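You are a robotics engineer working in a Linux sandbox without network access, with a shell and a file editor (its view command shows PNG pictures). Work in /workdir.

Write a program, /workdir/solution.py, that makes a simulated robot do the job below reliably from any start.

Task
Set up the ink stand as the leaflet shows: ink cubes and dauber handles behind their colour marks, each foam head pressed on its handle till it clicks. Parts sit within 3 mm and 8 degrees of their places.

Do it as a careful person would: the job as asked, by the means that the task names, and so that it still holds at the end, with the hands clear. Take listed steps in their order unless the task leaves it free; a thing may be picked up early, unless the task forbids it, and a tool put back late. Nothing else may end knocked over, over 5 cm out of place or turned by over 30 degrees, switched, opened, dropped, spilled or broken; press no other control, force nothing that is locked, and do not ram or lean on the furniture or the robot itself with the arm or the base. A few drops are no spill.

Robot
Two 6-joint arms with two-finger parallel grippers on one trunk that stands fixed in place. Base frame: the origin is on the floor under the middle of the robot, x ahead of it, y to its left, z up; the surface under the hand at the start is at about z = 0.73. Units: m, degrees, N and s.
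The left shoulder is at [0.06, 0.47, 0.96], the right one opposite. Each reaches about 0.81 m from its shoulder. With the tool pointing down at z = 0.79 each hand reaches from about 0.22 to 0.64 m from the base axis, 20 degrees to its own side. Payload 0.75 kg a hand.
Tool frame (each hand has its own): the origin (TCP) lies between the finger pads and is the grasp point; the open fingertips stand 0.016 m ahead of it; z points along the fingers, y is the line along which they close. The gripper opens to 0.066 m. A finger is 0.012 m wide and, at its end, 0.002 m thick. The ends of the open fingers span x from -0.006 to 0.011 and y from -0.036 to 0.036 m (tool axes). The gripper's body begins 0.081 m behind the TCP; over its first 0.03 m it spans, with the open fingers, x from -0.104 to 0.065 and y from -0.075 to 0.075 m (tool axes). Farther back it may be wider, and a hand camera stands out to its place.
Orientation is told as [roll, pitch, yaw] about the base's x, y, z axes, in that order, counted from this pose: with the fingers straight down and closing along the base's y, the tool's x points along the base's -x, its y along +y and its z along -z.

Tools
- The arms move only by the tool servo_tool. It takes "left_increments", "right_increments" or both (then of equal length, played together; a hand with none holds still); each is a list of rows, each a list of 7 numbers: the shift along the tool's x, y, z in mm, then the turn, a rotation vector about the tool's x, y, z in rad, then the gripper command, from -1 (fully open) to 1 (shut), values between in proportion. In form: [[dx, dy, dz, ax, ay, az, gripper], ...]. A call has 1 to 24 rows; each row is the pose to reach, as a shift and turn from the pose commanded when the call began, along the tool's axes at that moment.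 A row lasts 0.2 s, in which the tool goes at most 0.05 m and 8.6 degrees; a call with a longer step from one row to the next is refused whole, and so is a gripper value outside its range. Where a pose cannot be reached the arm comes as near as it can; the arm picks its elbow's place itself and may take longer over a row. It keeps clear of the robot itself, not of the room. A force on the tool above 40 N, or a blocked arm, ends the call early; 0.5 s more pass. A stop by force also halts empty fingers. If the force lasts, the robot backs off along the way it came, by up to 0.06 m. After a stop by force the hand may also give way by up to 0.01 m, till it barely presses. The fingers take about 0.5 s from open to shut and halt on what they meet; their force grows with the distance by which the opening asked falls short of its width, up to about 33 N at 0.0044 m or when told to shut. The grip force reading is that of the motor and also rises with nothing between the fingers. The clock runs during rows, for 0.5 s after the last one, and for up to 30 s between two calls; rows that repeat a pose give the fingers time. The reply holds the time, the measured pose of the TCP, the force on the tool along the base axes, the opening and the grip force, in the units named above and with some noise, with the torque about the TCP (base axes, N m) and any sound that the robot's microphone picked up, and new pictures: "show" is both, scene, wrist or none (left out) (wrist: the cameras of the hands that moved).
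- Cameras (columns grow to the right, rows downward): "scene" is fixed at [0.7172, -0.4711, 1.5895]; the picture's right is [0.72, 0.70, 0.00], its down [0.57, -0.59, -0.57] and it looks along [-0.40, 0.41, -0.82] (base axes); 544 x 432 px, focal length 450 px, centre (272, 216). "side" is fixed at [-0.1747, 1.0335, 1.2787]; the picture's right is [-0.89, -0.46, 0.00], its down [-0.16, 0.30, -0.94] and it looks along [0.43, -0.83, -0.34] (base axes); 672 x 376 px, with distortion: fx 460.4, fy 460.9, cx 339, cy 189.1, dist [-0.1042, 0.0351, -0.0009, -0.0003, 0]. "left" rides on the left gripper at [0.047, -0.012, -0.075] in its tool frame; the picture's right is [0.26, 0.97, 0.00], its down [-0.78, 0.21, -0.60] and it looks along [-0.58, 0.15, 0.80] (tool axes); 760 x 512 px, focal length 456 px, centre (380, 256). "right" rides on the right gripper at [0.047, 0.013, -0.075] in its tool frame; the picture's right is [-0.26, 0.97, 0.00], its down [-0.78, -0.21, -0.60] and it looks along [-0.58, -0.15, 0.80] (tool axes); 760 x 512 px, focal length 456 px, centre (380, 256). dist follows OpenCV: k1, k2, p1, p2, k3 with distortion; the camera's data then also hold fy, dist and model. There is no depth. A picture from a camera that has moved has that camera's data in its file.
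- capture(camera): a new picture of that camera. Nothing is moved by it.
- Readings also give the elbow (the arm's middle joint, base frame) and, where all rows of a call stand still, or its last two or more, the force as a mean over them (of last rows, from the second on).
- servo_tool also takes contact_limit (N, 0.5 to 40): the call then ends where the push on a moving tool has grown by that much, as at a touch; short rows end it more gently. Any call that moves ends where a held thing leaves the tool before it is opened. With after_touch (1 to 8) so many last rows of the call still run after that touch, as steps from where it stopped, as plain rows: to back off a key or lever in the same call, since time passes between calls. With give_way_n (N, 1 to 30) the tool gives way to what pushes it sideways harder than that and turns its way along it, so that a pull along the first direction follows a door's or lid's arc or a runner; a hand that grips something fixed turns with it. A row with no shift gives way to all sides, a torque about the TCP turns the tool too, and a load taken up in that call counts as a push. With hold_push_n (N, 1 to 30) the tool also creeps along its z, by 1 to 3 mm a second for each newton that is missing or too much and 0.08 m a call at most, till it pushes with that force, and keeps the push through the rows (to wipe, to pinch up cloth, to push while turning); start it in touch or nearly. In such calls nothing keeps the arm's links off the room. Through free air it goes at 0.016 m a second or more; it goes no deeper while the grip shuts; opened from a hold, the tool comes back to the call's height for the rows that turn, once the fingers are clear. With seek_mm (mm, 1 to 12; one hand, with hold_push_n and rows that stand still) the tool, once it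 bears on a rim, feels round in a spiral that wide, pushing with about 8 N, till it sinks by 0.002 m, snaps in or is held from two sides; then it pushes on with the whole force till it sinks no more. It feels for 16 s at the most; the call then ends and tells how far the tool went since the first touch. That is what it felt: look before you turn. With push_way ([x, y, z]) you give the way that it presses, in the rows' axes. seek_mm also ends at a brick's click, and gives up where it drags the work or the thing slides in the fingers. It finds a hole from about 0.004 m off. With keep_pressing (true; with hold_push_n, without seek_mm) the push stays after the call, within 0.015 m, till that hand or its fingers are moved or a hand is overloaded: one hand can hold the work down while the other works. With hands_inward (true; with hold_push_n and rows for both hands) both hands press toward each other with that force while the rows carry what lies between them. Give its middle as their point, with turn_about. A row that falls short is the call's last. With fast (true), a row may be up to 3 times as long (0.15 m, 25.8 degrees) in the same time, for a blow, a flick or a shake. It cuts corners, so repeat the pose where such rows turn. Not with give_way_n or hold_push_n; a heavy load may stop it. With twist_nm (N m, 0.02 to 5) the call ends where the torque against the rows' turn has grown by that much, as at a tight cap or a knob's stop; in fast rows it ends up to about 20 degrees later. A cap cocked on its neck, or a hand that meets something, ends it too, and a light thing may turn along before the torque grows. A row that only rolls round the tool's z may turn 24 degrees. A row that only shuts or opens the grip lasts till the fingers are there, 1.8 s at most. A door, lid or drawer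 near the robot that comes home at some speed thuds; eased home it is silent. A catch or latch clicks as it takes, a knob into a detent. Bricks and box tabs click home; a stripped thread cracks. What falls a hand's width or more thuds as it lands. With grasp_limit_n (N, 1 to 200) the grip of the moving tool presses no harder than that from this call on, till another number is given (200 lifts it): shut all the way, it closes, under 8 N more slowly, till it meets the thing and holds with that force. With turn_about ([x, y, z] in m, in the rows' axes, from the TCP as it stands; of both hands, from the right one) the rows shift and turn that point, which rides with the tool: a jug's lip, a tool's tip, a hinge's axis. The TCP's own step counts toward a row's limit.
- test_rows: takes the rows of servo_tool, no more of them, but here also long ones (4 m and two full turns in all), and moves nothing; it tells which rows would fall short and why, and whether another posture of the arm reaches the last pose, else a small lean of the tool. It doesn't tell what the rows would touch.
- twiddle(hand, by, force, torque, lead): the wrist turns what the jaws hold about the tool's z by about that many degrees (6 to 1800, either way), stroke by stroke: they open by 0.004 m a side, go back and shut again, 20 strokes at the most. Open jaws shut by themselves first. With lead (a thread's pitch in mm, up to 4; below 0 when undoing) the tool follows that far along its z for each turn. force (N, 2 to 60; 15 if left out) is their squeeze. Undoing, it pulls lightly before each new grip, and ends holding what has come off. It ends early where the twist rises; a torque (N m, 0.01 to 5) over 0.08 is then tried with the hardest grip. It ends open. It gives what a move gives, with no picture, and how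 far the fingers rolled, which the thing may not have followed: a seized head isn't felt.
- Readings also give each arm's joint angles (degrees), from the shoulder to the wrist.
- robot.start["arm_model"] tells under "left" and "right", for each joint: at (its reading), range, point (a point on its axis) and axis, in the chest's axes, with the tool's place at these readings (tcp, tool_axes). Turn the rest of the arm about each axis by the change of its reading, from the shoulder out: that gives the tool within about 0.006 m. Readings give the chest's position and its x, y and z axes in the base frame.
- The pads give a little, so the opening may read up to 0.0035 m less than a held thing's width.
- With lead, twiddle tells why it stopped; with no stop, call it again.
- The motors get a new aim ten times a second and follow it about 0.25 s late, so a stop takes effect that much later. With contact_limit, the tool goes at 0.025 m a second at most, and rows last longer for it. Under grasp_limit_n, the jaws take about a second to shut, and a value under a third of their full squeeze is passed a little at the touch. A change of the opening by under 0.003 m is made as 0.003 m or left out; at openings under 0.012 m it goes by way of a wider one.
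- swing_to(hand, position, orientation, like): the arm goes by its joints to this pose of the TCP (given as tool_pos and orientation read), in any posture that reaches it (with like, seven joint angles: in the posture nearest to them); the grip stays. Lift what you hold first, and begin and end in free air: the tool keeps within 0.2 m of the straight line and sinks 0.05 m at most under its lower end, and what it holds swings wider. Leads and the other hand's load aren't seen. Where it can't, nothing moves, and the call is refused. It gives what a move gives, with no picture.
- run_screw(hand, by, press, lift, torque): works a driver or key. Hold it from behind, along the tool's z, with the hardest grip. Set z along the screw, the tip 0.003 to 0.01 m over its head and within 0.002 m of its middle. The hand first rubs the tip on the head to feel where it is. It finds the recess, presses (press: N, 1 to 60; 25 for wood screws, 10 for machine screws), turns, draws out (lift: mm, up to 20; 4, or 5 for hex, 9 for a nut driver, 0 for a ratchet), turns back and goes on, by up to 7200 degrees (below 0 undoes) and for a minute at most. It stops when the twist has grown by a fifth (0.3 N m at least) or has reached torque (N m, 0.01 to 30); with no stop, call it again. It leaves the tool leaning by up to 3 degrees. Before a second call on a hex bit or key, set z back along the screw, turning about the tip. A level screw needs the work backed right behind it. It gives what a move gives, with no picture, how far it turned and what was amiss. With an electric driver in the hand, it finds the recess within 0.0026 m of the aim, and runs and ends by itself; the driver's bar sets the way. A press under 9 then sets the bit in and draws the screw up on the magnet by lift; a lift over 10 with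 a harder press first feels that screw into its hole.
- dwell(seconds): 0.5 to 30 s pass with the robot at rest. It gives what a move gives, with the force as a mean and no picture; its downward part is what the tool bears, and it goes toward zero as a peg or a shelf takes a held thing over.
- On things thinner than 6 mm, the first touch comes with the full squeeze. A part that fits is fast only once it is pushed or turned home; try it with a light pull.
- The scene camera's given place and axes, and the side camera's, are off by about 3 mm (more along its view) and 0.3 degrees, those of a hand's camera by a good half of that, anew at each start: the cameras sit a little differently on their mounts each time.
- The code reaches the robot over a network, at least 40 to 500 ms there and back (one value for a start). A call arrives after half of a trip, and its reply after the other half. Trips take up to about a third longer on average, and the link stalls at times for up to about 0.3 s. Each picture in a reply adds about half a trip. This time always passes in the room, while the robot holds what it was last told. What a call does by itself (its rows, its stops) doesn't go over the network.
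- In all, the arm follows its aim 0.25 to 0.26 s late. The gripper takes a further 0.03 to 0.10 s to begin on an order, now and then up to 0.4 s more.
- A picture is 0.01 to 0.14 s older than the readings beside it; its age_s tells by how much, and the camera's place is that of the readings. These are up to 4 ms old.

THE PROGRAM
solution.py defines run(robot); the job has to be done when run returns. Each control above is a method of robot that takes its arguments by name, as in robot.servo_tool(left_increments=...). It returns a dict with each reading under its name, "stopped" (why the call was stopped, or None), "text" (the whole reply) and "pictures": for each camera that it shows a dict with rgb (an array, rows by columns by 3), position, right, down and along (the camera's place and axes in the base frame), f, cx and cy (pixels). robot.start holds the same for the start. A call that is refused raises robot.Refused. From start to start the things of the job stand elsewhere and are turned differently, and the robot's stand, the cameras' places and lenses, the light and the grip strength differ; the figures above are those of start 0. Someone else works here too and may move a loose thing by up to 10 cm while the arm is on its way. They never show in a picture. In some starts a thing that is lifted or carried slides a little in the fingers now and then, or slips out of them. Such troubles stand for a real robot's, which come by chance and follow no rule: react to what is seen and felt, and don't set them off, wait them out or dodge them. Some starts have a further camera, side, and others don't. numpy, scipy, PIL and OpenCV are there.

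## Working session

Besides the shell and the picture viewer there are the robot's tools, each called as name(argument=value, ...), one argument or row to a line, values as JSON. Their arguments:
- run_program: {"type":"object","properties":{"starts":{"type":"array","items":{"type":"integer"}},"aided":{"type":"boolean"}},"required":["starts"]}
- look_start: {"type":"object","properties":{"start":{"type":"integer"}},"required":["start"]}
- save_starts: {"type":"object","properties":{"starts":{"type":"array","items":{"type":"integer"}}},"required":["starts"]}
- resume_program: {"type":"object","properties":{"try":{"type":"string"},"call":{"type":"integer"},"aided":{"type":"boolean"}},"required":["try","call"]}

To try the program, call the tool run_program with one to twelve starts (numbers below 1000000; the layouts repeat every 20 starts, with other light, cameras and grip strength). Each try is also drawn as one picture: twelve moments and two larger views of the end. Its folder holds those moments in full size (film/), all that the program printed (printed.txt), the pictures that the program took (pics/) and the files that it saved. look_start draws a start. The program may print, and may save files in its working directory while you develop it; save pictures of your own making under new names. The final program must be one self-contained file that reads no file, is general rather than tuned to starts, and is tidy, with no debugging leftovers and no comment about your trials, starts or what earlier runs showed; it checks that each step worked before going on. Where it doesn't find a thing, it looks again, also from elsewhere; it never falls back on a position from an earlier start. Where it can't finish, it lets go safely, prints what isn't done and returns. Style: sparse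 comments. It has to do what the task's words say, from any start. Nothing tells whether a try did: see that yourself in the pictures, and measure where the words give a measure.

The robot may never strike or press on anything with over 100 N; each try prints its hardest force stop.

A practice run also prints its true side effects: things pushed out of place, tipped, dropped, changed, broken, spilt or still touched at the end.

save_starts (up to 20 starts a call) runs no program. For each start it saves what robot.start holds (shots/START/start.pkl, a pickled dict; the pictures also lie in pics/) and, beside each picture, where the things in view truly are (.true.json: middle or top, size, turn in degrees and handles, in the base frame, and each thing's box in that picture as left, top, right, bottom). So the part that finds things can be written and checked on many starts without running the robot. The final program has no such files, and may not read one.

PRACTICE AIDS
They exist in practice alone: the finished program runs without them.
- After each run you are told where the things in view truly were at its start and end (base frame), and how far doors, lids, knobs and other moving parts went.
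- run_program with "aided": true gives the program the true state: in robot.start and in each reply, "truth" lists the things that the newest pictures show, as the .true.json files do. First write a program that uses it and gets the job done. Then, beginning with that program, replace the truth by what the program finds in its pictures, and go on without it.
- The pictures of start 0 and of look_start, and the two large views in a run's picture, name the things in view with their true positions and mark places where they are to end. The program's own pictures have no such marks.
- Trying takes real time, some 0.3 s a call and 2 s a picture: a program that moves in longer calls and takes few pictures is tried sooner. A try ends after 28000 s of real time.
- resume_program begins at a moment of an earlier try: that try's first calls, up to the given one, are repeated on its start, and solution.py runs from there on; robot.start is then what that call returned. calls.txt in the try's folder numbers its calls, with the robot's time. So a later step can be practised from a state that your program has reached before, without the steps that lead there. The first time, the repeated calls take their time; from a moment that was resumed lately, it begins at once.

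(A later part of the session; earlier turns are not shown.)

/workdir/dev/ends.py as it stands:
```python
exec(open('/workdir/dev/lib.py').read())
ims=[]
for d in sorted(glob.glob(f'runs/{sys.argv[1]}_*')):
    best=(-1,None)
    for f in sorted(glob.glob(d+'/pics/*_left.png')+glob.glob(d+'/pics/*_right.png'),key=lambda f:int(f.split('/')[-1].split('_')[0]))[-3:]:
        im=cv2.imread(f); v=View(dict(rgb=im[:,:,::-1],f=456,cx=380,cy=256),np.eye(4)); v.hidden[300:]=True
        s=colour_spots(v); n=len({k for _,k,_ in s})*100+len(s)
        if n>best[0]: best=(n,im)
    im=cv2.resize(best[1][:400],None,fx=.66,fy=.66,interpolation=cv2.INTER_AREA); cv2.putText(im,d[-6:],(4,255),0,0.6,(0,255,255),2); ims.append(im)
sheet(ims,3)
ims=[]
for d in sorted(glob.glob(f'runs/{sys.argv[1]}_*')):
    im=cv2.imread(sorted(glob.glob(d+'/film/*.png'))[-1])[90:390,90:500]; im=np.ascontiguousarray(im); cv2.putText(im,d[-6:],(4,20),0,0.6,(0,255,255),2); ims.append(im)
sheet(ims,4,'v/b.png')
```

View /workdir/v/a.png

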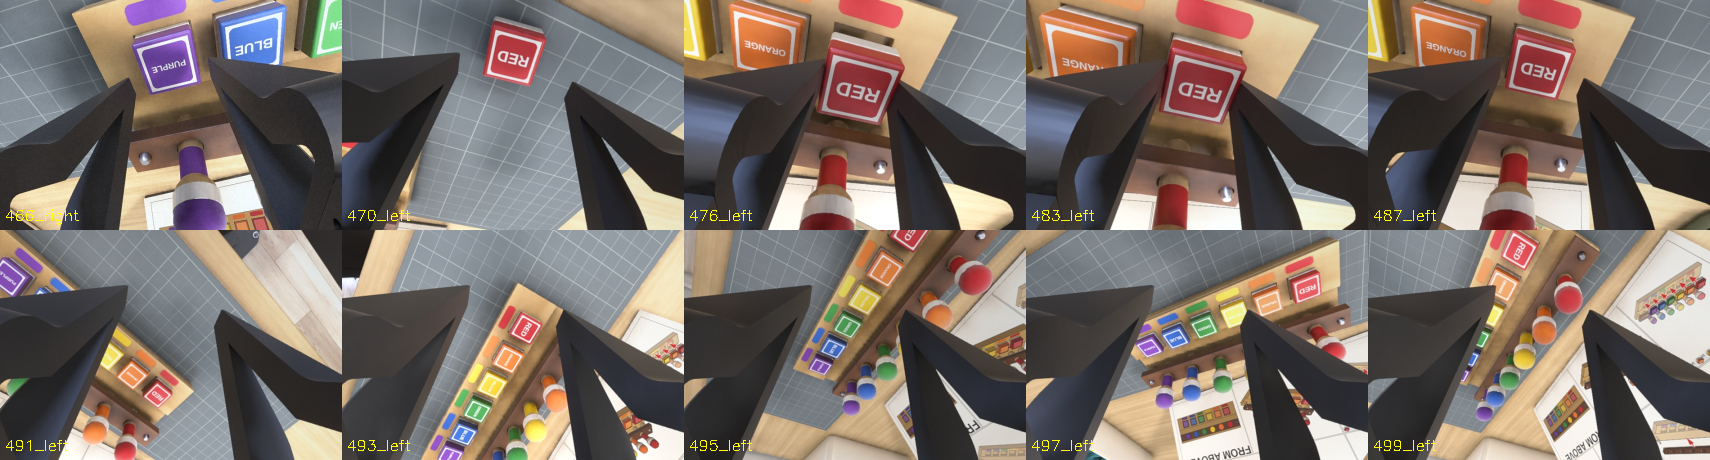

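run_program(
  starts=[800004,800025,800048,800069,800090,800111,800132,800155,800167,800183],
)

```text
start 800004: the program ran to its end; ended at 1020 s after 532 calls; force stops 0; side effects: none; picture: runs/041_start800004/film.png
truly, at the start (base frame, m): ink stand base middle [0.524, -0.127, 0.765], turned -89.0 degrees; dauber rail middle [0.389, -0.129, 0.745], turned -89.0 degrees; ink cube middle [0.375, 0.139, 0.75], turned -23.0 degrees; dauber handle middle [0.473, 0.081, 0.775], turned -89.0 degrees; ink cube middle [0.563, 0.213, 0.75], turned -83.0 degrees; dauber handle middle [0.569, 0.15, 0.775], turned -89.0 degrees; ink cube middle [0.378, 0.212, 0.75], turned -95.0 degrees; dauber handle middle [0.383, 0.08, 0.775], turned -89.0 degrees; ink cube middle [0.477, -0.405, 0.75], turned -81.0 degrees; dauber handle middle [0.57, -0.468, 0.775], turned -89.0 degrees; ink cube middle [0.579, -0.401, 0.75], turned -102.0 degrees; dauber handle middle [0.383, -0.401, 0.775], turned -89.0 degrees; ink cube middle [0.387, -0.468, 0.75], turned -94.0 degrees; dauber handle middle [0.477, -0.467, 0.775], turned -89.0 degrees; foam head middle [0.587, 0.09, 0.751], turned -61.0 degrees; foam head middle [0.464, 0.148, 0.751], turned -89.0 degrees
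truly, at the end (base frame, m): ink stand base middle [0.524, -0.127, 0.765], turned -89.0 degrees; dauber rail middle [0.56, -0.127, 0.781], turned -89.0 degrees; ink cube middle [0.498, -0.013, 0.768], turned -89.0 degrees; dauber handle middle [0.558, -0.011, 0.793], turned -83.0 degrees; ink cube middle [0.499, -0.058, 0.768], turned -89.0 degrees; dauber handle middle [0.559, -0.057, 0.793], turned -78.0 degrees; ink cube middle [0.5, -0.103, 0.768], turned -89.0 degrees; dauber handle middle [0.56, -0.103, 0.793], turned -96.0 degrees; ink cube middle [0.501, -0.149, 0.768], turned -89.0 degrees; dauber handle middle [0.561, -0.149, 0.793], turned -69.0 degrees; ink cube middle [0.501, -0.197, 0.768], turned -89.0 degrees; dauber handle middle [0.562, -0.196, 0.793], turned -77.0 degrees; ink cube middle [0.502, -0.242, 0.768], turned -89.0 degrees; dauber handle middle [0.562, -0.241, 0.793], turned -61.0 degrees; foam head middle [0.558, -0.011, 0.835], turned -77.0 degrees; foam head middle [0.559, -0.057, 0.835], turned -108.0 degrees
The ink stand is set up.

start 800025: the program ran to its end; ended at 1015 s after 539 calls; force stops 0; side effects: none; picture: runs/041_start800025/film.png
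truly, at the start (base frame, m): ink stand base middle [0.531, -0.019, 0.765], turned -90.0 degrees; dauber rail middle [0.396, -0.019, 0.745], turned -90.0 degrees; ink cube middle [0.38, 0.257, 0.75], turned -83.0 degrees; dauber handle middle [0.484, 0.189, 0.775], turned -90.0 degrees; ink cube middle [0.576, 0.32, 0.75], turned -83.0 degrees; dauber handle middle [0.581, 0.257, 0.775], turned -90.0 degrees; ink cube middle [0.391, 0.323, 0.75], turned -96.0 degrees; dauber handle middle [0.394, 0.19, 0.775], turned -90.0 degrees; ink cube middle [0.48, -0.296, 0.75], turned -82.0 degrees; dauber handle middle [0.572, -0.361, 0.775], turned -90.0 degrees; ink cube middle [0.582, -0.294, 0.75], turned -103.0 degrees; dauber handle middle [0.387, -0.291, 0.775], turned -90.0 degrees; ink cube middle [0.389, -0.357, 0.75], turned -95.0 degrees; dauber handle middle [0.48, -0.358, 0.775], turned -90.0 degrees; foam head middle [0.583, 0.188, 0.751], turned -90.0 degrees; foam head middle [0.463, 0.24, 0.751], turned -168.0 degrees
truly, at the end (base frame, m): ink stand base middle [0.513, -0.036, 0.765], turned -91.0 degrees; dauber rail middle [0.549, -0.036, 0.781], turned -91.0 degrees; ink cube middle [0.489, 0.08, 0.768], turned -91.0 degrees; dauber handle middle [0.55, 0.079, 0.793], turned -84.0 degrees; ink cube middle [0.49, 0.034, 0.768], turned -90.0 degrees; dauber handle middle [0.55, 0.033, 0.793], turned -127.0 degrees; ink cube middle [0.49, -0.012, 0.768], turned -90.0 degrees; dauber handle middle [0.55, -0.013, 0.793], turned -81.0 degrees; ink cube middle [0.488, -0.059, 0.768], turned -91.0 degrees; dauber handle middle [0.548, -0.06, 0.793], turned -73.0 degrees; ink cube middle [0.489, -0.104, 0.768], turned -90.0 degrees; dauber handle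 middle [0.548, -0.105, 0.793], turned -69.0 degrees; ink cube middle [0.488, -0.15, 0.768], turned -90.0 degrees; dauber handle middle [0.548, -0.151, 0.793], turned -67.0 degrees; foam head middle [0.55, 0.079, 0.835], turned -90.0 degrees; foam head middle [0.55, 0.033, 0.835], turned -170.0 degrees
the green cube is not where it was
The ink stand is set up.

start 800048: the program ran to its end; ended at 919 s after 467 calls; force stops 0; side effects: none; picture: runs/041_start800048/film.png
truly, at the start (base frame, m): ink stand base middle [0.53, -0.02, 0.765], turned -90.0 degrees; dauber rail middle [0.395, -0.02, 0.745], turned -90.0 degrees; ink cube middle [0.379, 0.256, 0.75], turned -83.0 degrees; dauber handle middle [0.482, 0.188, 0.775], turned -90.0 degrees; ink cube middle [0.574, 0.319, 0.75], turned -83.0 degrees; dauber handle middle [0.58, 0.256, 0.775], turned -90.0 degrees; ink cube middle [0.389, 0.321, 0.75], turned -95.0 degrees; dauber handle middle [0.393, 0.189, 0.775], turned -90.0 degrees; ink cube middle [0.479, -0.298, 0.75], turned -82.0 degrees; dauber handle middle [0.571, -0.362, 0.775], turned -90.0 degrees; ink cube middle [0.581, -0.295, 0.75], turned -103.0 degrees; dauber handle middle [0.386, -0.292, 0.775], turned -90.0 degrees; ink cube middle [0.388, -0.359, 0.75], turned -95.0 degrees; dauber handle middle [0.479, -0.359, 0.775], turned -90.0 degrees; foam head middle [0.581, 0.187, 0.751], turned -90.0 degrees; foam head middle [0.474, 0.255, 0.751], turned -90.0 degrees
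truly, at the end (base frame, m): ink stand base middle [0.497, -0.027, 0.765], turned -94.0 degrees; dauber rail middle [0.533, -0.03, 0.781], turned -94.0 degrees; ink cube middle [0.48, 0.089, 0.768], turned -94.0 degrees; dauber handle middle [0.54, 0.085, 0.793], turned -99.0 degrees; ink cube middle [0.478, 0.043, 0.768], turned -94.0 degrees; dauber handle middle [0.537, 0.039, 0.793], turned -114.0 degrees; ink cube middle [0.475, -0.004, 0.768], turned -94.0 degrees; dauber handle middle [0.535, -0.008, 0.793], turned -99.0 degrees; ink cube middle [0.471, -0.048, 0.768], turned -94.0 degrees; dauber handle middle [0.531, -0.054, 0.793], turned -64.0 degrees; ink cube middle [0.469, -0.094, 0.768], turned -94.0 degrees; dauber handle middle [0.528, -0.099, 0.793], turned -76.0 degrees; ink cube middle [0.465, -0.14, 0.768], turned -94.0 degrees; dauber handle middle [0.525, -0.146, 0.793], turned -79.0 degrees; foam head middle [0.54, 0.085, 0.835], turned -103.0 degrees; foam head middle [0.537, 0.039, 0.835], turned -113.0 degrees
The ink stand is set up.

start 800069: the program ran to its end; ended at 875 s after 453 calls; force stops 0; side effects: none; picture: runs/041_start800069/film.png
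truly, at the start (base frame, m): ink stand base middle [0.424, -0.076, 0.765], turned -90.0 degrees; dauber rail middle [0.289, -0.076, 0.745], turned -90.0 degrees; ink cube middle [0.274, 0.2, 0.75], turned -83.0 degrees; dauber handle middle [0.377, 0.132, 0.775], turned -90.0 degrees; ink cube middle [0.469, 0.263, 0.75], turned -83.0 degrees; dauber handle middle [0.485, 0.188, 0.775], turned 50.0 degrees; ink cube middle [0.284, 0.265, 0.75], turned -96.0 degrees; dauber handle middle [0.287, 0.132, 0.775], turned -90.0 degrees; ink cube middle [0.373, -0.354, 0.75], turned -82.0 degrees; dauber handle middle [0.465, -0.418, 0.775], turned -90.0 degrees; ink cube middle [0.476, -0.352, 0.75], turned -103.0 degrees; dauber handle middle [0.28, -0.348, 0.775], turned -90.0 degrees; ink cube middle [0.282, -0.415, 0.75], turned -95.0 degrees; dauber handle middle [0.373, -0.415, 0.775], turned -90.0 degrees; foam head middle [0.476, 0.13, 0.751], turned -90.0 degrees; foam head middle [0.369, 0.199, 0.751], turned -90.0 degrees
truly, at the end (base frame, m): ink stand base middle [0.425, -0.076, 0.765], turned -90.0 degrees; dauber rail middle [0.46, -0.077, 0.781], turned -90.0 degrees; ink cube middle [0.401, 0.038, 0.768], turned -90.0 degrees; dauber handle middle [0.461, 0.039, 0.793], turned -98.0 degrees; ink cube middle [0.401, -0.008, 0.768], turned -90.0 degrees; dauber handle middle [0.46, -0.007, 0.793], turned 36.0 degrees; ink cube middle [0.4, -0.053, 0.768], turned -90.0 degrees; dauber handle middle [0.46, -0.053, 0.793], turned -117.0 degrees; ink cube middle [0.401, -0.099, 0.768], turned -90.0 degrees; dauber handle middle [0.46, -0.1, 0.793], turned -60.0 degrees; ink cube middle [0.4, -0.146, 0.768], turned -90.0 degrees; dauber handle middle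 [0.46, -0.145, 0.793], turned -63.0 degrees; ink cube middle [0.4, -0.192, 0.768], turned -90.0 degrees; dauber handle middle [0.46, -0.192, 0.793], turned -83.0 degrees; foam head middle [0.461, 0.039, 0.835], turned -77.0 degrees; foam head middle [0.46, -0.007, 0.835], turned -114.0 degrees
The ink stand is set up.

start 800090: the program ran to its end; ended at 889 s after 460 calls; force stops 0; side effects: none; picture: runs/041_start800090/film.png
truly, at the start (base frame, m): ink stand base middle [0.48, -0.07, 0.765], turned -90.0 degrees; dauber rail middle [0.345, -0.07, 0.745], turned -90.0 degrees; ink cube middle [0.329, 0.206, 0.75], turned -83.0 degrees; dauber handle middle [0.432, 0.138, 0.775], turned -90.0 degrees; ink cube middle [0.524, 0.269, 0.75], turned -83.0 degrees; dauber handle middle [0.53, 0.206, 0.775], turned -90.0 degrees; ink cube middle [0.339, 0.271, 0.75], turned -95.0 degrees; dauber handle middle [0.343, 0.139, 0.775], turned -90.0 degrees; ink cube middle [0.429, -0.348, 0.75], turned -82.0 degrees; dauber handle middle [0.521, -0.412, 0.775], turned -90.0 degrees; ink cube middle [0.531, -0.345, 0.75], turned -103.0 degrees; dauber handle middle [0.336, -0.342, 0.775], turned -90.0 degrees; ink cube middle [0.338, -0.409, 0.75], turned -95.0 degrees; dauber handle middle [0.429, -0.409, 0.775], turned -90.0 degrees; foam head middle [0.531, 0.137, 0.751], turned -90.0 degrees; foam head middle [0.424, 0.205, 0.751], turned -90.0 degrees
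truly, at the end (base frame, m): ink stand base middle [0.48, -0.07, 0.765], turned -90.0 degrees; dauber rail middle [0.515, -0.07, 0.781], turned -90.0 degrees; ink cube middle [0.457, 0.046, 0.768], turned -90.0 degrees; dauber handle middle [0.516, 0.045, 0.793], turned -90.0 degrees; ink cube middle [0.457, -0.002, 0.768], turned -90.0 degrees; dauber handle middle [0.516, 0.0, 0.793], turned -120.0 degrees; ink cube middle [0.456, -0.047, 0.768], turned -90.0 degrees; dauber handle middle [0.516, -0.047, 0.793], turned -99.0 degrees; ink cube middle [0.456, -0.093, 0.768], turned -89.0 degrees; dauber handle middle [0.516, -0.093, 0.793], turned -61.0 degrees; ink cube middle [0.456, -0.139, 0.768], turned -90.0 degrees; dauber handle middle [0.516, -0.14, 0.793], turned -80.0 degrees; ink cube middle [0.456, -0.184, 0.768], turned -89.0 degrees; dauber handle middle [0.515, -0.186, 0.793], turned -81.0 degrees; foam head middle [0.516, 0.045, 0.835], turned -76.0 degrees; foam head middle [0.516, 0.0, 0.835], turned -95.0 degrees
The ink stand is set up.

start 800111: the program ran to its end; ended at 976 s after 478 calls; force stops 0; side effects: none; picture: runs/041_start800111/film.png
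truly, at the start (base frame, m): ink stand base middle [0.53, -0.02, 0.765], turned -90.0 degrees; dauber rail middle [0.395, -0.02, 0.745], turned -90.0 degrees; ink cube middle [0.379, 0.256, 0.75], turned -83.0 degrees; dauber handle middle [0.482, 0.188, 0.775], turned -90.0 degrees; ink cube middle [0.574, 0.319, 0.75], turned -83.0 degrees; dauber handle middle [0.58, 0.256, 0.775], turned -90.0 degrees; ink cube middle [0.389, 0.321, 0.75], turned -95.0 degrees; dauber handle middle [0.393, 0.189, 0.775], turned -90.0 degrees; ink cube middle [0.479, -0.298, 0.75], turned -82.0 degrees; dauber handle middle [0.571, -0.362, 0.775], turned -90.0 degrees; ink cube middle [0.581, -0.295, 0.75], turned -103.0 degrees; dauber handle middle [0.386, -0.292, 0.775], turned -90.0 degrees; ink cube middle [0.388, -0.359, 0.75], turned -95.0 degrees; dauber handle middle [0.479, -0.359, 0.775], turned -90.0 degrees; foam head middle [0.573, 0.189, 0.751], turned -33.0 degrees; foam head middle [0.474, 0.255, 0.751], turned -90.0 degrees
truly, at the end (base frame, m): ink stand base middle [0.519, -0.009, 0.765], turned -92.0 degrees; dauber rail middle [0.555, -0.011, 0.781], turned -92.0 degrees; ink cube middle [0.499, 0.106, 0.768], turned -92.0 degrees; dauber handle middle [0.559, 0.105, 0.793], turned -98.0 degrees; ink cube middle [0.498, 0.06, 0.768], turned -92.0 degrees; dauber handle middle [0.558, 0.057, 0.793], turned -125.0 degrees; ink cube middle [0.496, 0.014, 0.768], turned -92.0 degrees; dauber handle middle [0.555, 0.012, 0.793], turned -78.0 degrees; ink cube middle [0.495, -0.031, 0.768], turned -92.0 degrees; dauber handle middle [0.554, -0.034, 0.793], turned -65.0 degrees; ink cube middle [0.493, -0.077, 0.768], turned -92.0 degrees; dauber handle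 middle [0.553, -0.08, 0.793], turned -69.0 degrees; ink cube middle [0.492, -0.123, 0.768], turned -92.0 degrees; dauber handle middle [0.551, -0.126, 0.793], turned -82.0 degrees; foam head middle [0.559, 0.105, 0.835], turned -2.0 degrees; foam head middle [0.558, 0.057, 0.835], turned -99.0 degrees
The ink stand is set up.

start 800132: the program ran to its end; ended at 971 s after 537 calls; force stops 0; side effects: none; picture: runs/041_start800132/film.png
truly, at the start (base frame, m): ink stand base middle [0.48, -0.12, 0.765], turned -90.0 degrees; dauber rail middle [0.345, -0.12, 0.745], turned -90.0 degrees; ink cube middle [0.329, 0.156, 0.75], turned -83.0 degrees; dauber handle middle [0.432, 0.088, 0.775], turned -90.0 degrees; ink cube middle [0.524, 0.219, 0.75], turned -83.0 degrees; dauber handle middle [0.53, 0.156, 0.775], turned -90.0 degrees; ink cube middle [0.339, 0.221, 0.75], turned -95.0 degrees; dauber handle middle [0.343, 0.089, 0.775], turned -90.0 degrees; ink cube middle [0.429, -0.398, 0.75], turned -82.0 degrees; dauber handle middle [0.521, -0.462, 0.775], turned -90.0 degrees; ink cube middle [0.531, -0.395, 0.75], turned -103.0 degrees; dauber handle middle [0.336, -0.392, 0.775], turned -90.0 degrees; ink cube middle [0.338, -0.459, 0.75], turned -95.0 degrees; dauber handle middle [0.429, -0.459, 0.775], turned -90.0 degrees; foam head middle [0.531, 0.087, 0.751], turned -90.0 degrees; foam head middle [0.424, 0.155, 0.751], turned -90.0 degrees
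truly, at the end (base frame, m): ink stand base middle [0.48, -0.12, 0.765], turned -90.0 degrees; dauber rail middle [0.516, -0.12, 0.781], turned -90.0 degrees; ink cube middle [0.456, -0.005, 0.768], turned -90.0 degrees; dauber handle middle [0.516, -0.004, 0.793], turned -89.0 degrees; ink cube middle [0.456, -0.05, 0.768], turned -90.0 degrees; dauber handle middle [0.515, -0.051, 0.793], turned -93.0 degrees; ink cube middle [0.456, -0.096, 0.768], turned -90.0 degrees; dauber handle middle [0.516, -0.097, 0.793], turned -97.0 degrees; ink cube middle [0.456, -0.142, 0.768], turned -90.0 degrees; dauber handle middle [0.515, -0.143, 0.793], turned -71.0 degrees; ink cube middle [0.457, -0.188, 0.768], turned -90.0 degrees; dauber handle middle [0.515, -0.19, 0.793], turned -80.0 degrees; ink cube middle [0.457, -0.234, 0.768], turned -90.0 degrees; dauber handle middle [0.515, -0.235, 0.793], turned -79.0 degrees; foam head middle [0.516, -0.004, 0.835], turned -93.0 degrees; foam head middle [0.515, -0.051, 0.835], turned -86.0 degrees
The ink stand is set up.

start 800155: the program ran to its end; ended at 942 s after 486 calls; force stops 0; side effects: none; picture: runs/041_start800155/film.png
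truly, at the start (base frame, m): ink stand base middle [0.519, -0.035, 0.765], turned -89.0 degrees; dauber rail middle [0.384, -0.038, 0.745], turned -89.0 degrees; ink cube middle [0.362, 0.238, 0.75], turned -82.0 degrees; dauber handle middle [0.467, 0.172, 0.775], turned -89.0 degrees; ink cube middle [0.556, 0.305, 0.75], turned -82.0 degrees; dauber handle middle [0.562, 0.242, 0.775], turned -89.0 degrees; ink cube middle [0.37, 0.303, 0.75], turned -94.0 degrees; dauber handle middle [0.377, 0.171, 0.775], turned -89.0 degrees; ink cube middle [0.474, -0.314, 0.75], turned -81.0 degrees; dauber handle middle [0.568, -0.376, 0.775], turned -89.0 degrees; ink cube middle [0.577, -0.309, 0.75], turned -101.0 degrees; dauber handle middle [0.381, -0.31, 0.775], turned -89.0 degrees; ink cube middle [0.385, -0.377, 0.75], turned -94.0 degrees; dauber handle middle [0.475, -0.375, 0.775], turned -89.0 degrees; foam head middle [0.565, 0.173, 0.751], turned -89.0 degrees; foam head middle [0.457, 0.239, 0.751], turned -89.0 degrees
truly, at the end (base frame, m): ink stand base middle [0.519, -0.035, 0.765], turned -89.0 degrees; dauber rail middle [0.555, -0.034, 0.781], turned -89.0 degrees; ink cube middle [0.493, 0.079, 0.768], turned -89.0 degrees; dauber handle middle [0.552, 0.082, 0.793], turned -86.0 degrees; ink cube middle [0.494, 0.033, 0.768], turned -89.0 degrees; dauber handle middle [0.552, 0.035, 0.793], turned -114.0 degrees; ink cube middle [0.495, -0.011, 0.768], turned -89.0 degrees; dauber handle middle [0.555, -0.011, 0.793], turned -79.0 degrees; ink cube middle [0.495, -0.058, 0.768], turned -89.0 degrees; dauber handle middle [0.556, -0.057, 0.793], turned -84.0 degrees; ink cube middle [0.497, -0.104, 0.768], turned -88.0 degrees; dauber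 handle middle [0.556, -0.103, 0.793], turned -79.0 degrees; ink cube middle [0.497, -0.15, 0.768], turned -88.0 degrees; dauber handle middle [0.559, -0.149, 0.793], turned -79.0 degrees; foam head middle [0.552, 0.082, 0.835], turned -72.0 degrees; foam head middle [0.552, 0.035, 0.835], turned -95.0 degrees
the rail is not where it was
The ink stand is set up.

start 800167: the program ran to its end; ended at 957 s after 541 calls; force stops 0; side effects: none; picture: runs/041_start800167/film.png
truly, at the start (base frame, m): ink stand base middle [0.58, -0.02, 0.765], turned -90.0 degrees; dauber rail middle [0.445, -0.02, 0.745], turned -90.0 degrees; ink cube middle [0.429, 0.256, 0.75], turned -83.0 degrees; dauber handle middle [0.532, 0.188, 0.775], turned -90.0 degrees; ink cube middle [0.624, 0.319, 0.75], turned -83.0 degrees; dauber handle middle [0.629, 0.256, 0.775], turned -90.0 degrees; ink cube middle [0.439, 0.321, 0.75], turned -95.0 degrees; dauber handle middle [0.443, 0.189, 0.775], turned -90.0 degrees; ink cube middle [0.529, -0.298, 0.75], turned -82.0 degrees; dauber handle middle [0.621, -0.362, 0.775], turned -90.0 degrees; ink cube middle [0.631, -0.295, 0.75], turned -103.0 degrees; dauber handle middle [0.436, -0.292, 0.775], turned -90.0 degrees; ink cube middle [0.438, -0.359, 0.75], turned -95.0 degrees; dauber handle middle [0.529, -0.359, 0.775], turned -90.0 degrees; foam head middle [0.631, 0.187, 0.751], turned -90.0 degrees; foam head middle [0.524, 0.256, 0.751], turned -90.0 degrees
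truly, at the end (base frame, m): ink stand base middle [0.544, -0.026, 0.765], turned -96.0 degrees; dauber rail middle [0.579, -0.03, 0.781], turned -96.0 degrees; ink cube middle [0.533, 0.091, 0.768], turned -96.0 degrees; dauber handle middle [0.592, 0.085, 0.793], turned -102.0 degrees; ink cube middle [0.528, 0.045, 0.768], turned -96.0 degrees; dauber handle middle [0.587, 0.04, 0.793], turned -83.0 degrees; ink cube middle [0.523, -0.001, 0.768], turned -96.0 degrees; dauber handle middle [0.583, -0.007, 0.793], turned -102.0 degrees; ink cube middle [0.518, -0.046, 0.768], turned -96.0 degrees; dauber handle middle [0.578, -0.053, 0.793], turned -65.0 degrees; ink cube middle [0.513, -0.091, 0.768], turned -96.0 degrees; dauber handle middle [0.573, -0.098, 0.793], turned -76.0 degrees; ink cube middle [0.509, -0.137, 0.768], turned -96.0 degrees; dauber handle middle [0.567, -0.145, 0.793], turned -67.0 degrees; foam head middle [0.592, 0.085, 0.835], turned -106.0 degrees; foam head middle [0.587, 0.04, 0.835], turned -121.0 degrees
The ink stand is set up.

start 800183: the program ran to its end; ended at 1254 s after 556 calls; force stops 0; side effects: none; picture: runs/041_start800183/film.png
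truly, at the start (base frame, m): ink stand base middle [0.404, -0.037, 0.765], turned 96.0 degrees; dauber rail middle [0.292, -0.034, 0.745], turned -89.0 degrees; ink cube middle [0.272, 0.242, 0.75], turned -83.0 degrees; dauber handle middle [0.377, 0.175, 0.775], turned -89.0 degrees; ink cube middle [0.467, 0.308, 0.75], turned -83.0 degrees; dauber handle middle [0.473, 0.244, 0.775], turned -89.0 degrees; ink cube middle [0.282, 0.307, 0.75], turned -95.0 degrees; dauber handle middle [0.287, 0.175, 0.775], turned -89.0 degrees; ink cube middle [0.378, -0.31, 0.75], turned -81.0 degrees; dauber handle middle [0.472, -0.373, 0.775], turned -89.0 degrees; ink cube middle [0.481, -0.307, 0.75], turned -102.0 degrees; dauber handle middle [0.285, -0.306, 0.775], turned -89.0 degrees; ink cube middle [0.288, -0.372, 0.75], turned -95.0 degrees; dauber handle middle [0.379, -0.372, 0.775], turned -89.0 degrees; foam head middle [0.475, 0.175, 0.751], turned -89.0 degrees; foam head middle [0.367, 0.243, 0.751], turned -89.0 degrees
truly, at the end (base frame, m): ink stand base middle [0.404, -0.037, 0.765], turned 96.0 degrees; dauber rail middle [0.368, -0.041, 0.781], turned -84.0 degrees; ink cube middle [0.439, -0.149, 0.768], turned -85.0 degrees; dauber handle middle [0.379, -0.156, 0.793], turned -75.0 degrees; ink cube middle [0.435, -0.104, 0.768], turned -85.0 degrees; dauber handle middle [0.374, -0.109, 0.793], turned -112.0 degrees; ink cube middle [0.43, -0.057, 0.768], turned -84.0 degrees; dauber handle middle [0.37, -0.063, 0.793], turned -91.0 degrees; ink cube middle [0.425, -0.013, 0.768], turned -84.0 degrees; dauber handle middle [0.366, -0.018, 0.793], turned -76.0 degrees; ink cube middle [0.421, 0.034, 0.768], turned -84.0 degrees; dauber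 handle middle [0.362, 0.028, 0.793], turned -62.0 degrees; ink cube middle [0.417, 0.079, 0.768], turned -84.0 degrees; dauber handle middle [0.357, 0.074, 0.793], turned -63.0 degrees; foam head middle [0.379, -0.156, 0.835], turned -86.0 degrees; foam head middle [0.374, -0.109, 0.835], turned -78.0 degrees
The ink stand is set up.
```

```bash
cd /workdir && cmp solution.py dev/final_040.py && echo same && python dev/ends.py 041 && ls -la v/a.png v/b.png
```

```text
same
-rw-r--r-- 1 agent agent 2035871 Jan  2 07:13 v/a.png
-rw-r--r-- 1 agent agent 1882135 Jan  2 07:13 v/b.png
```

View /workdir/v/a.png

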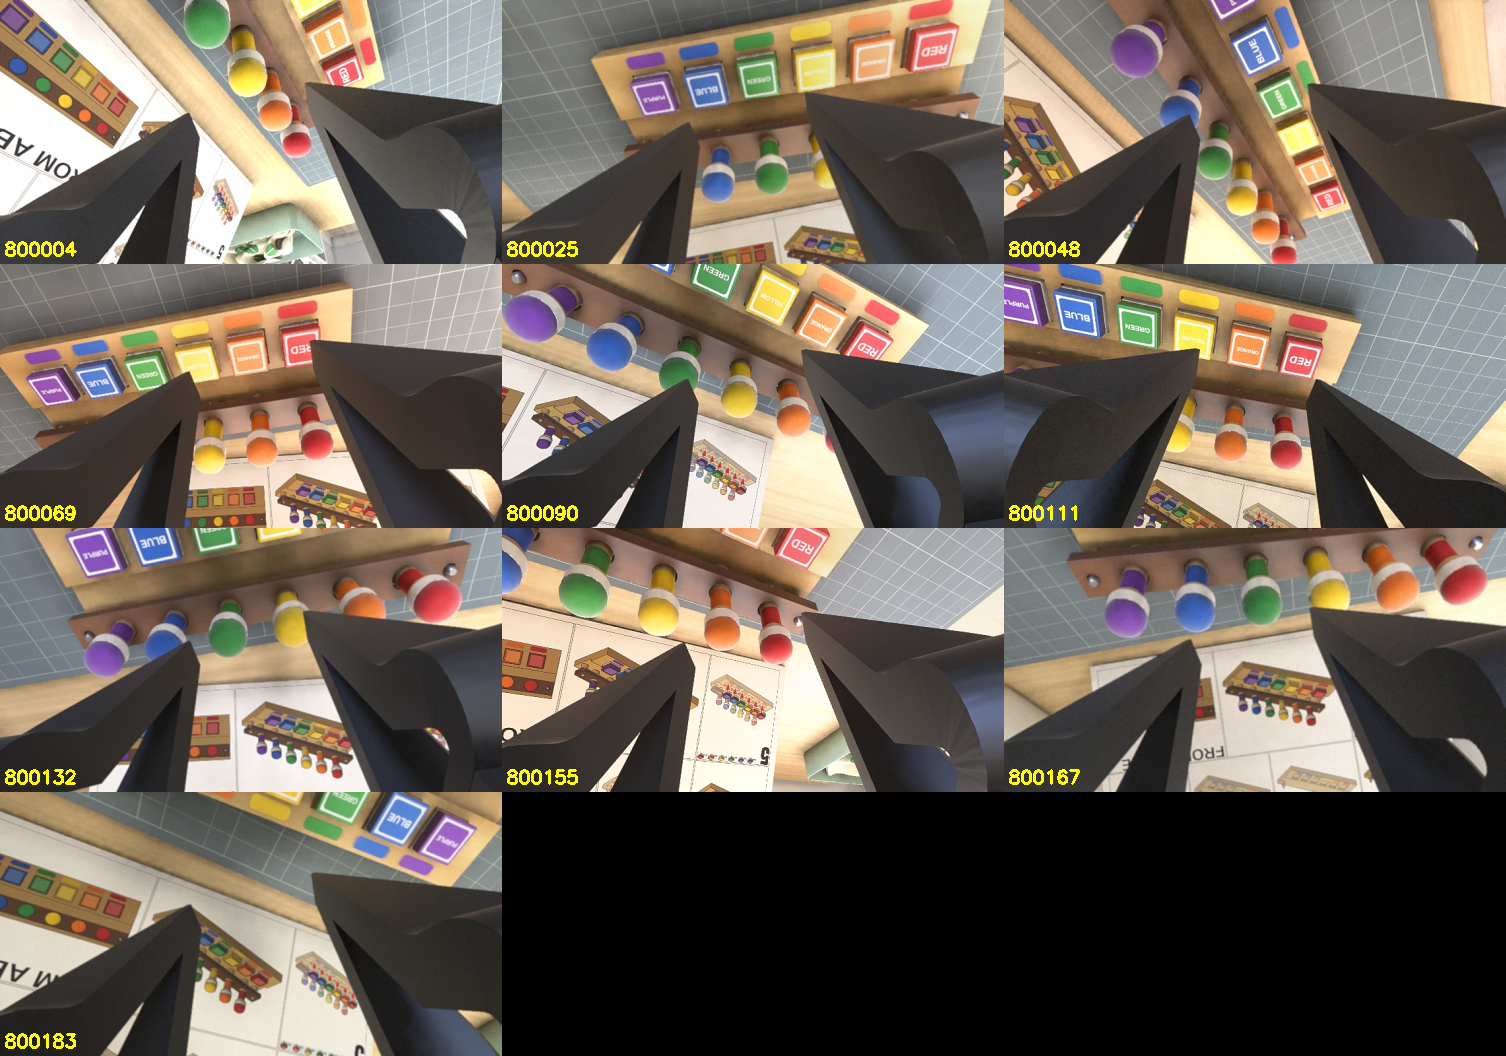

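View /workdir/v/b.png

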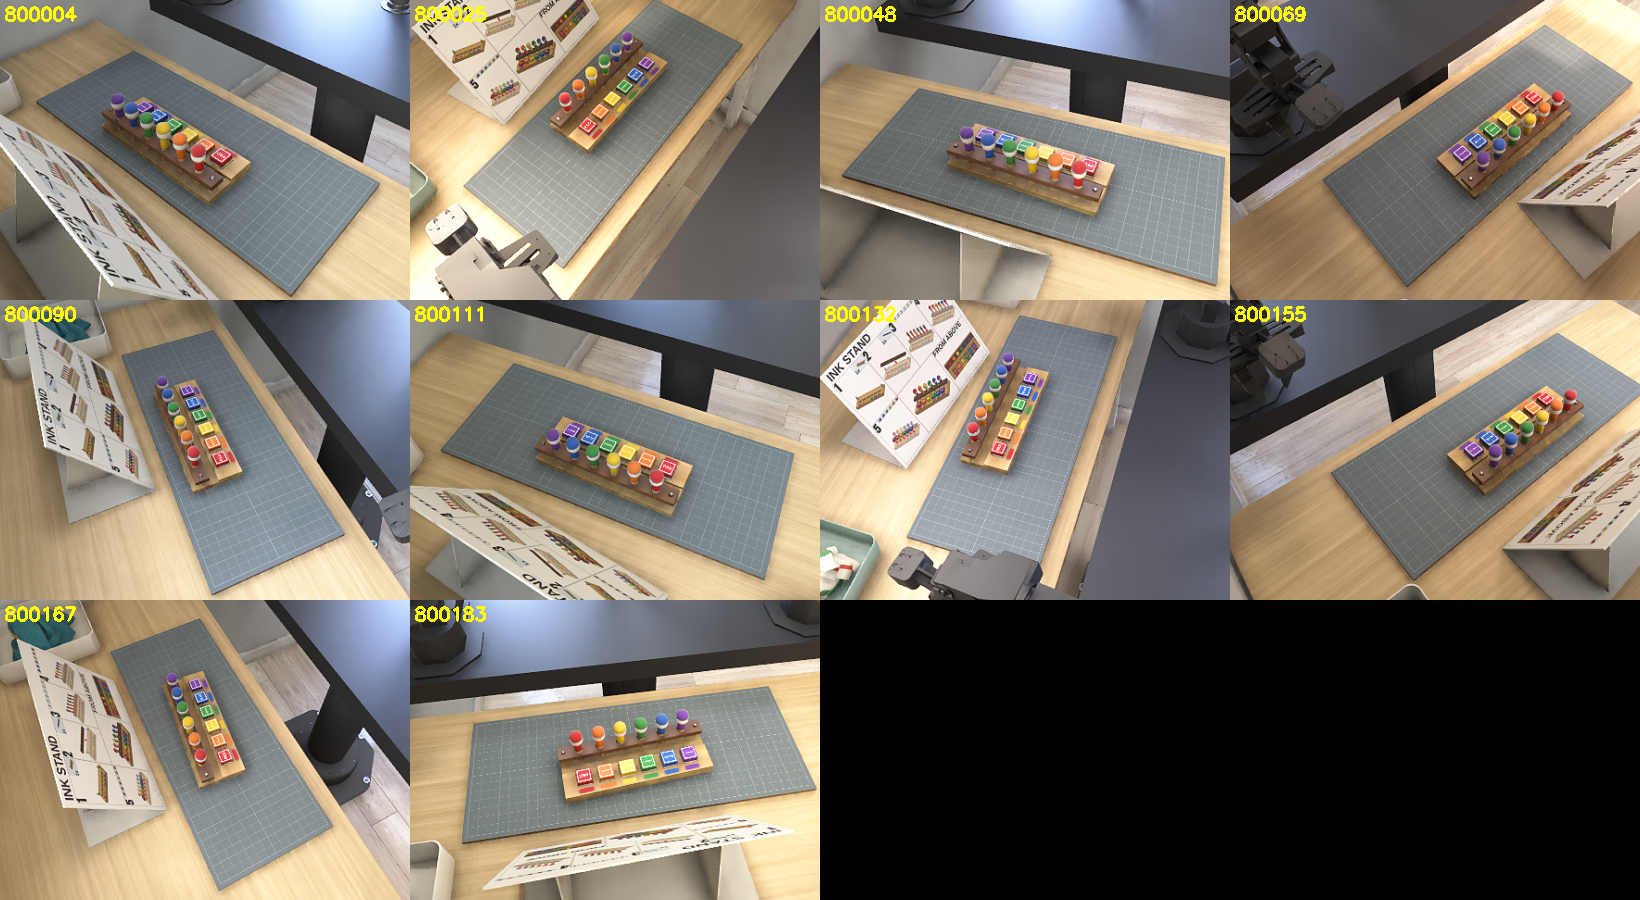

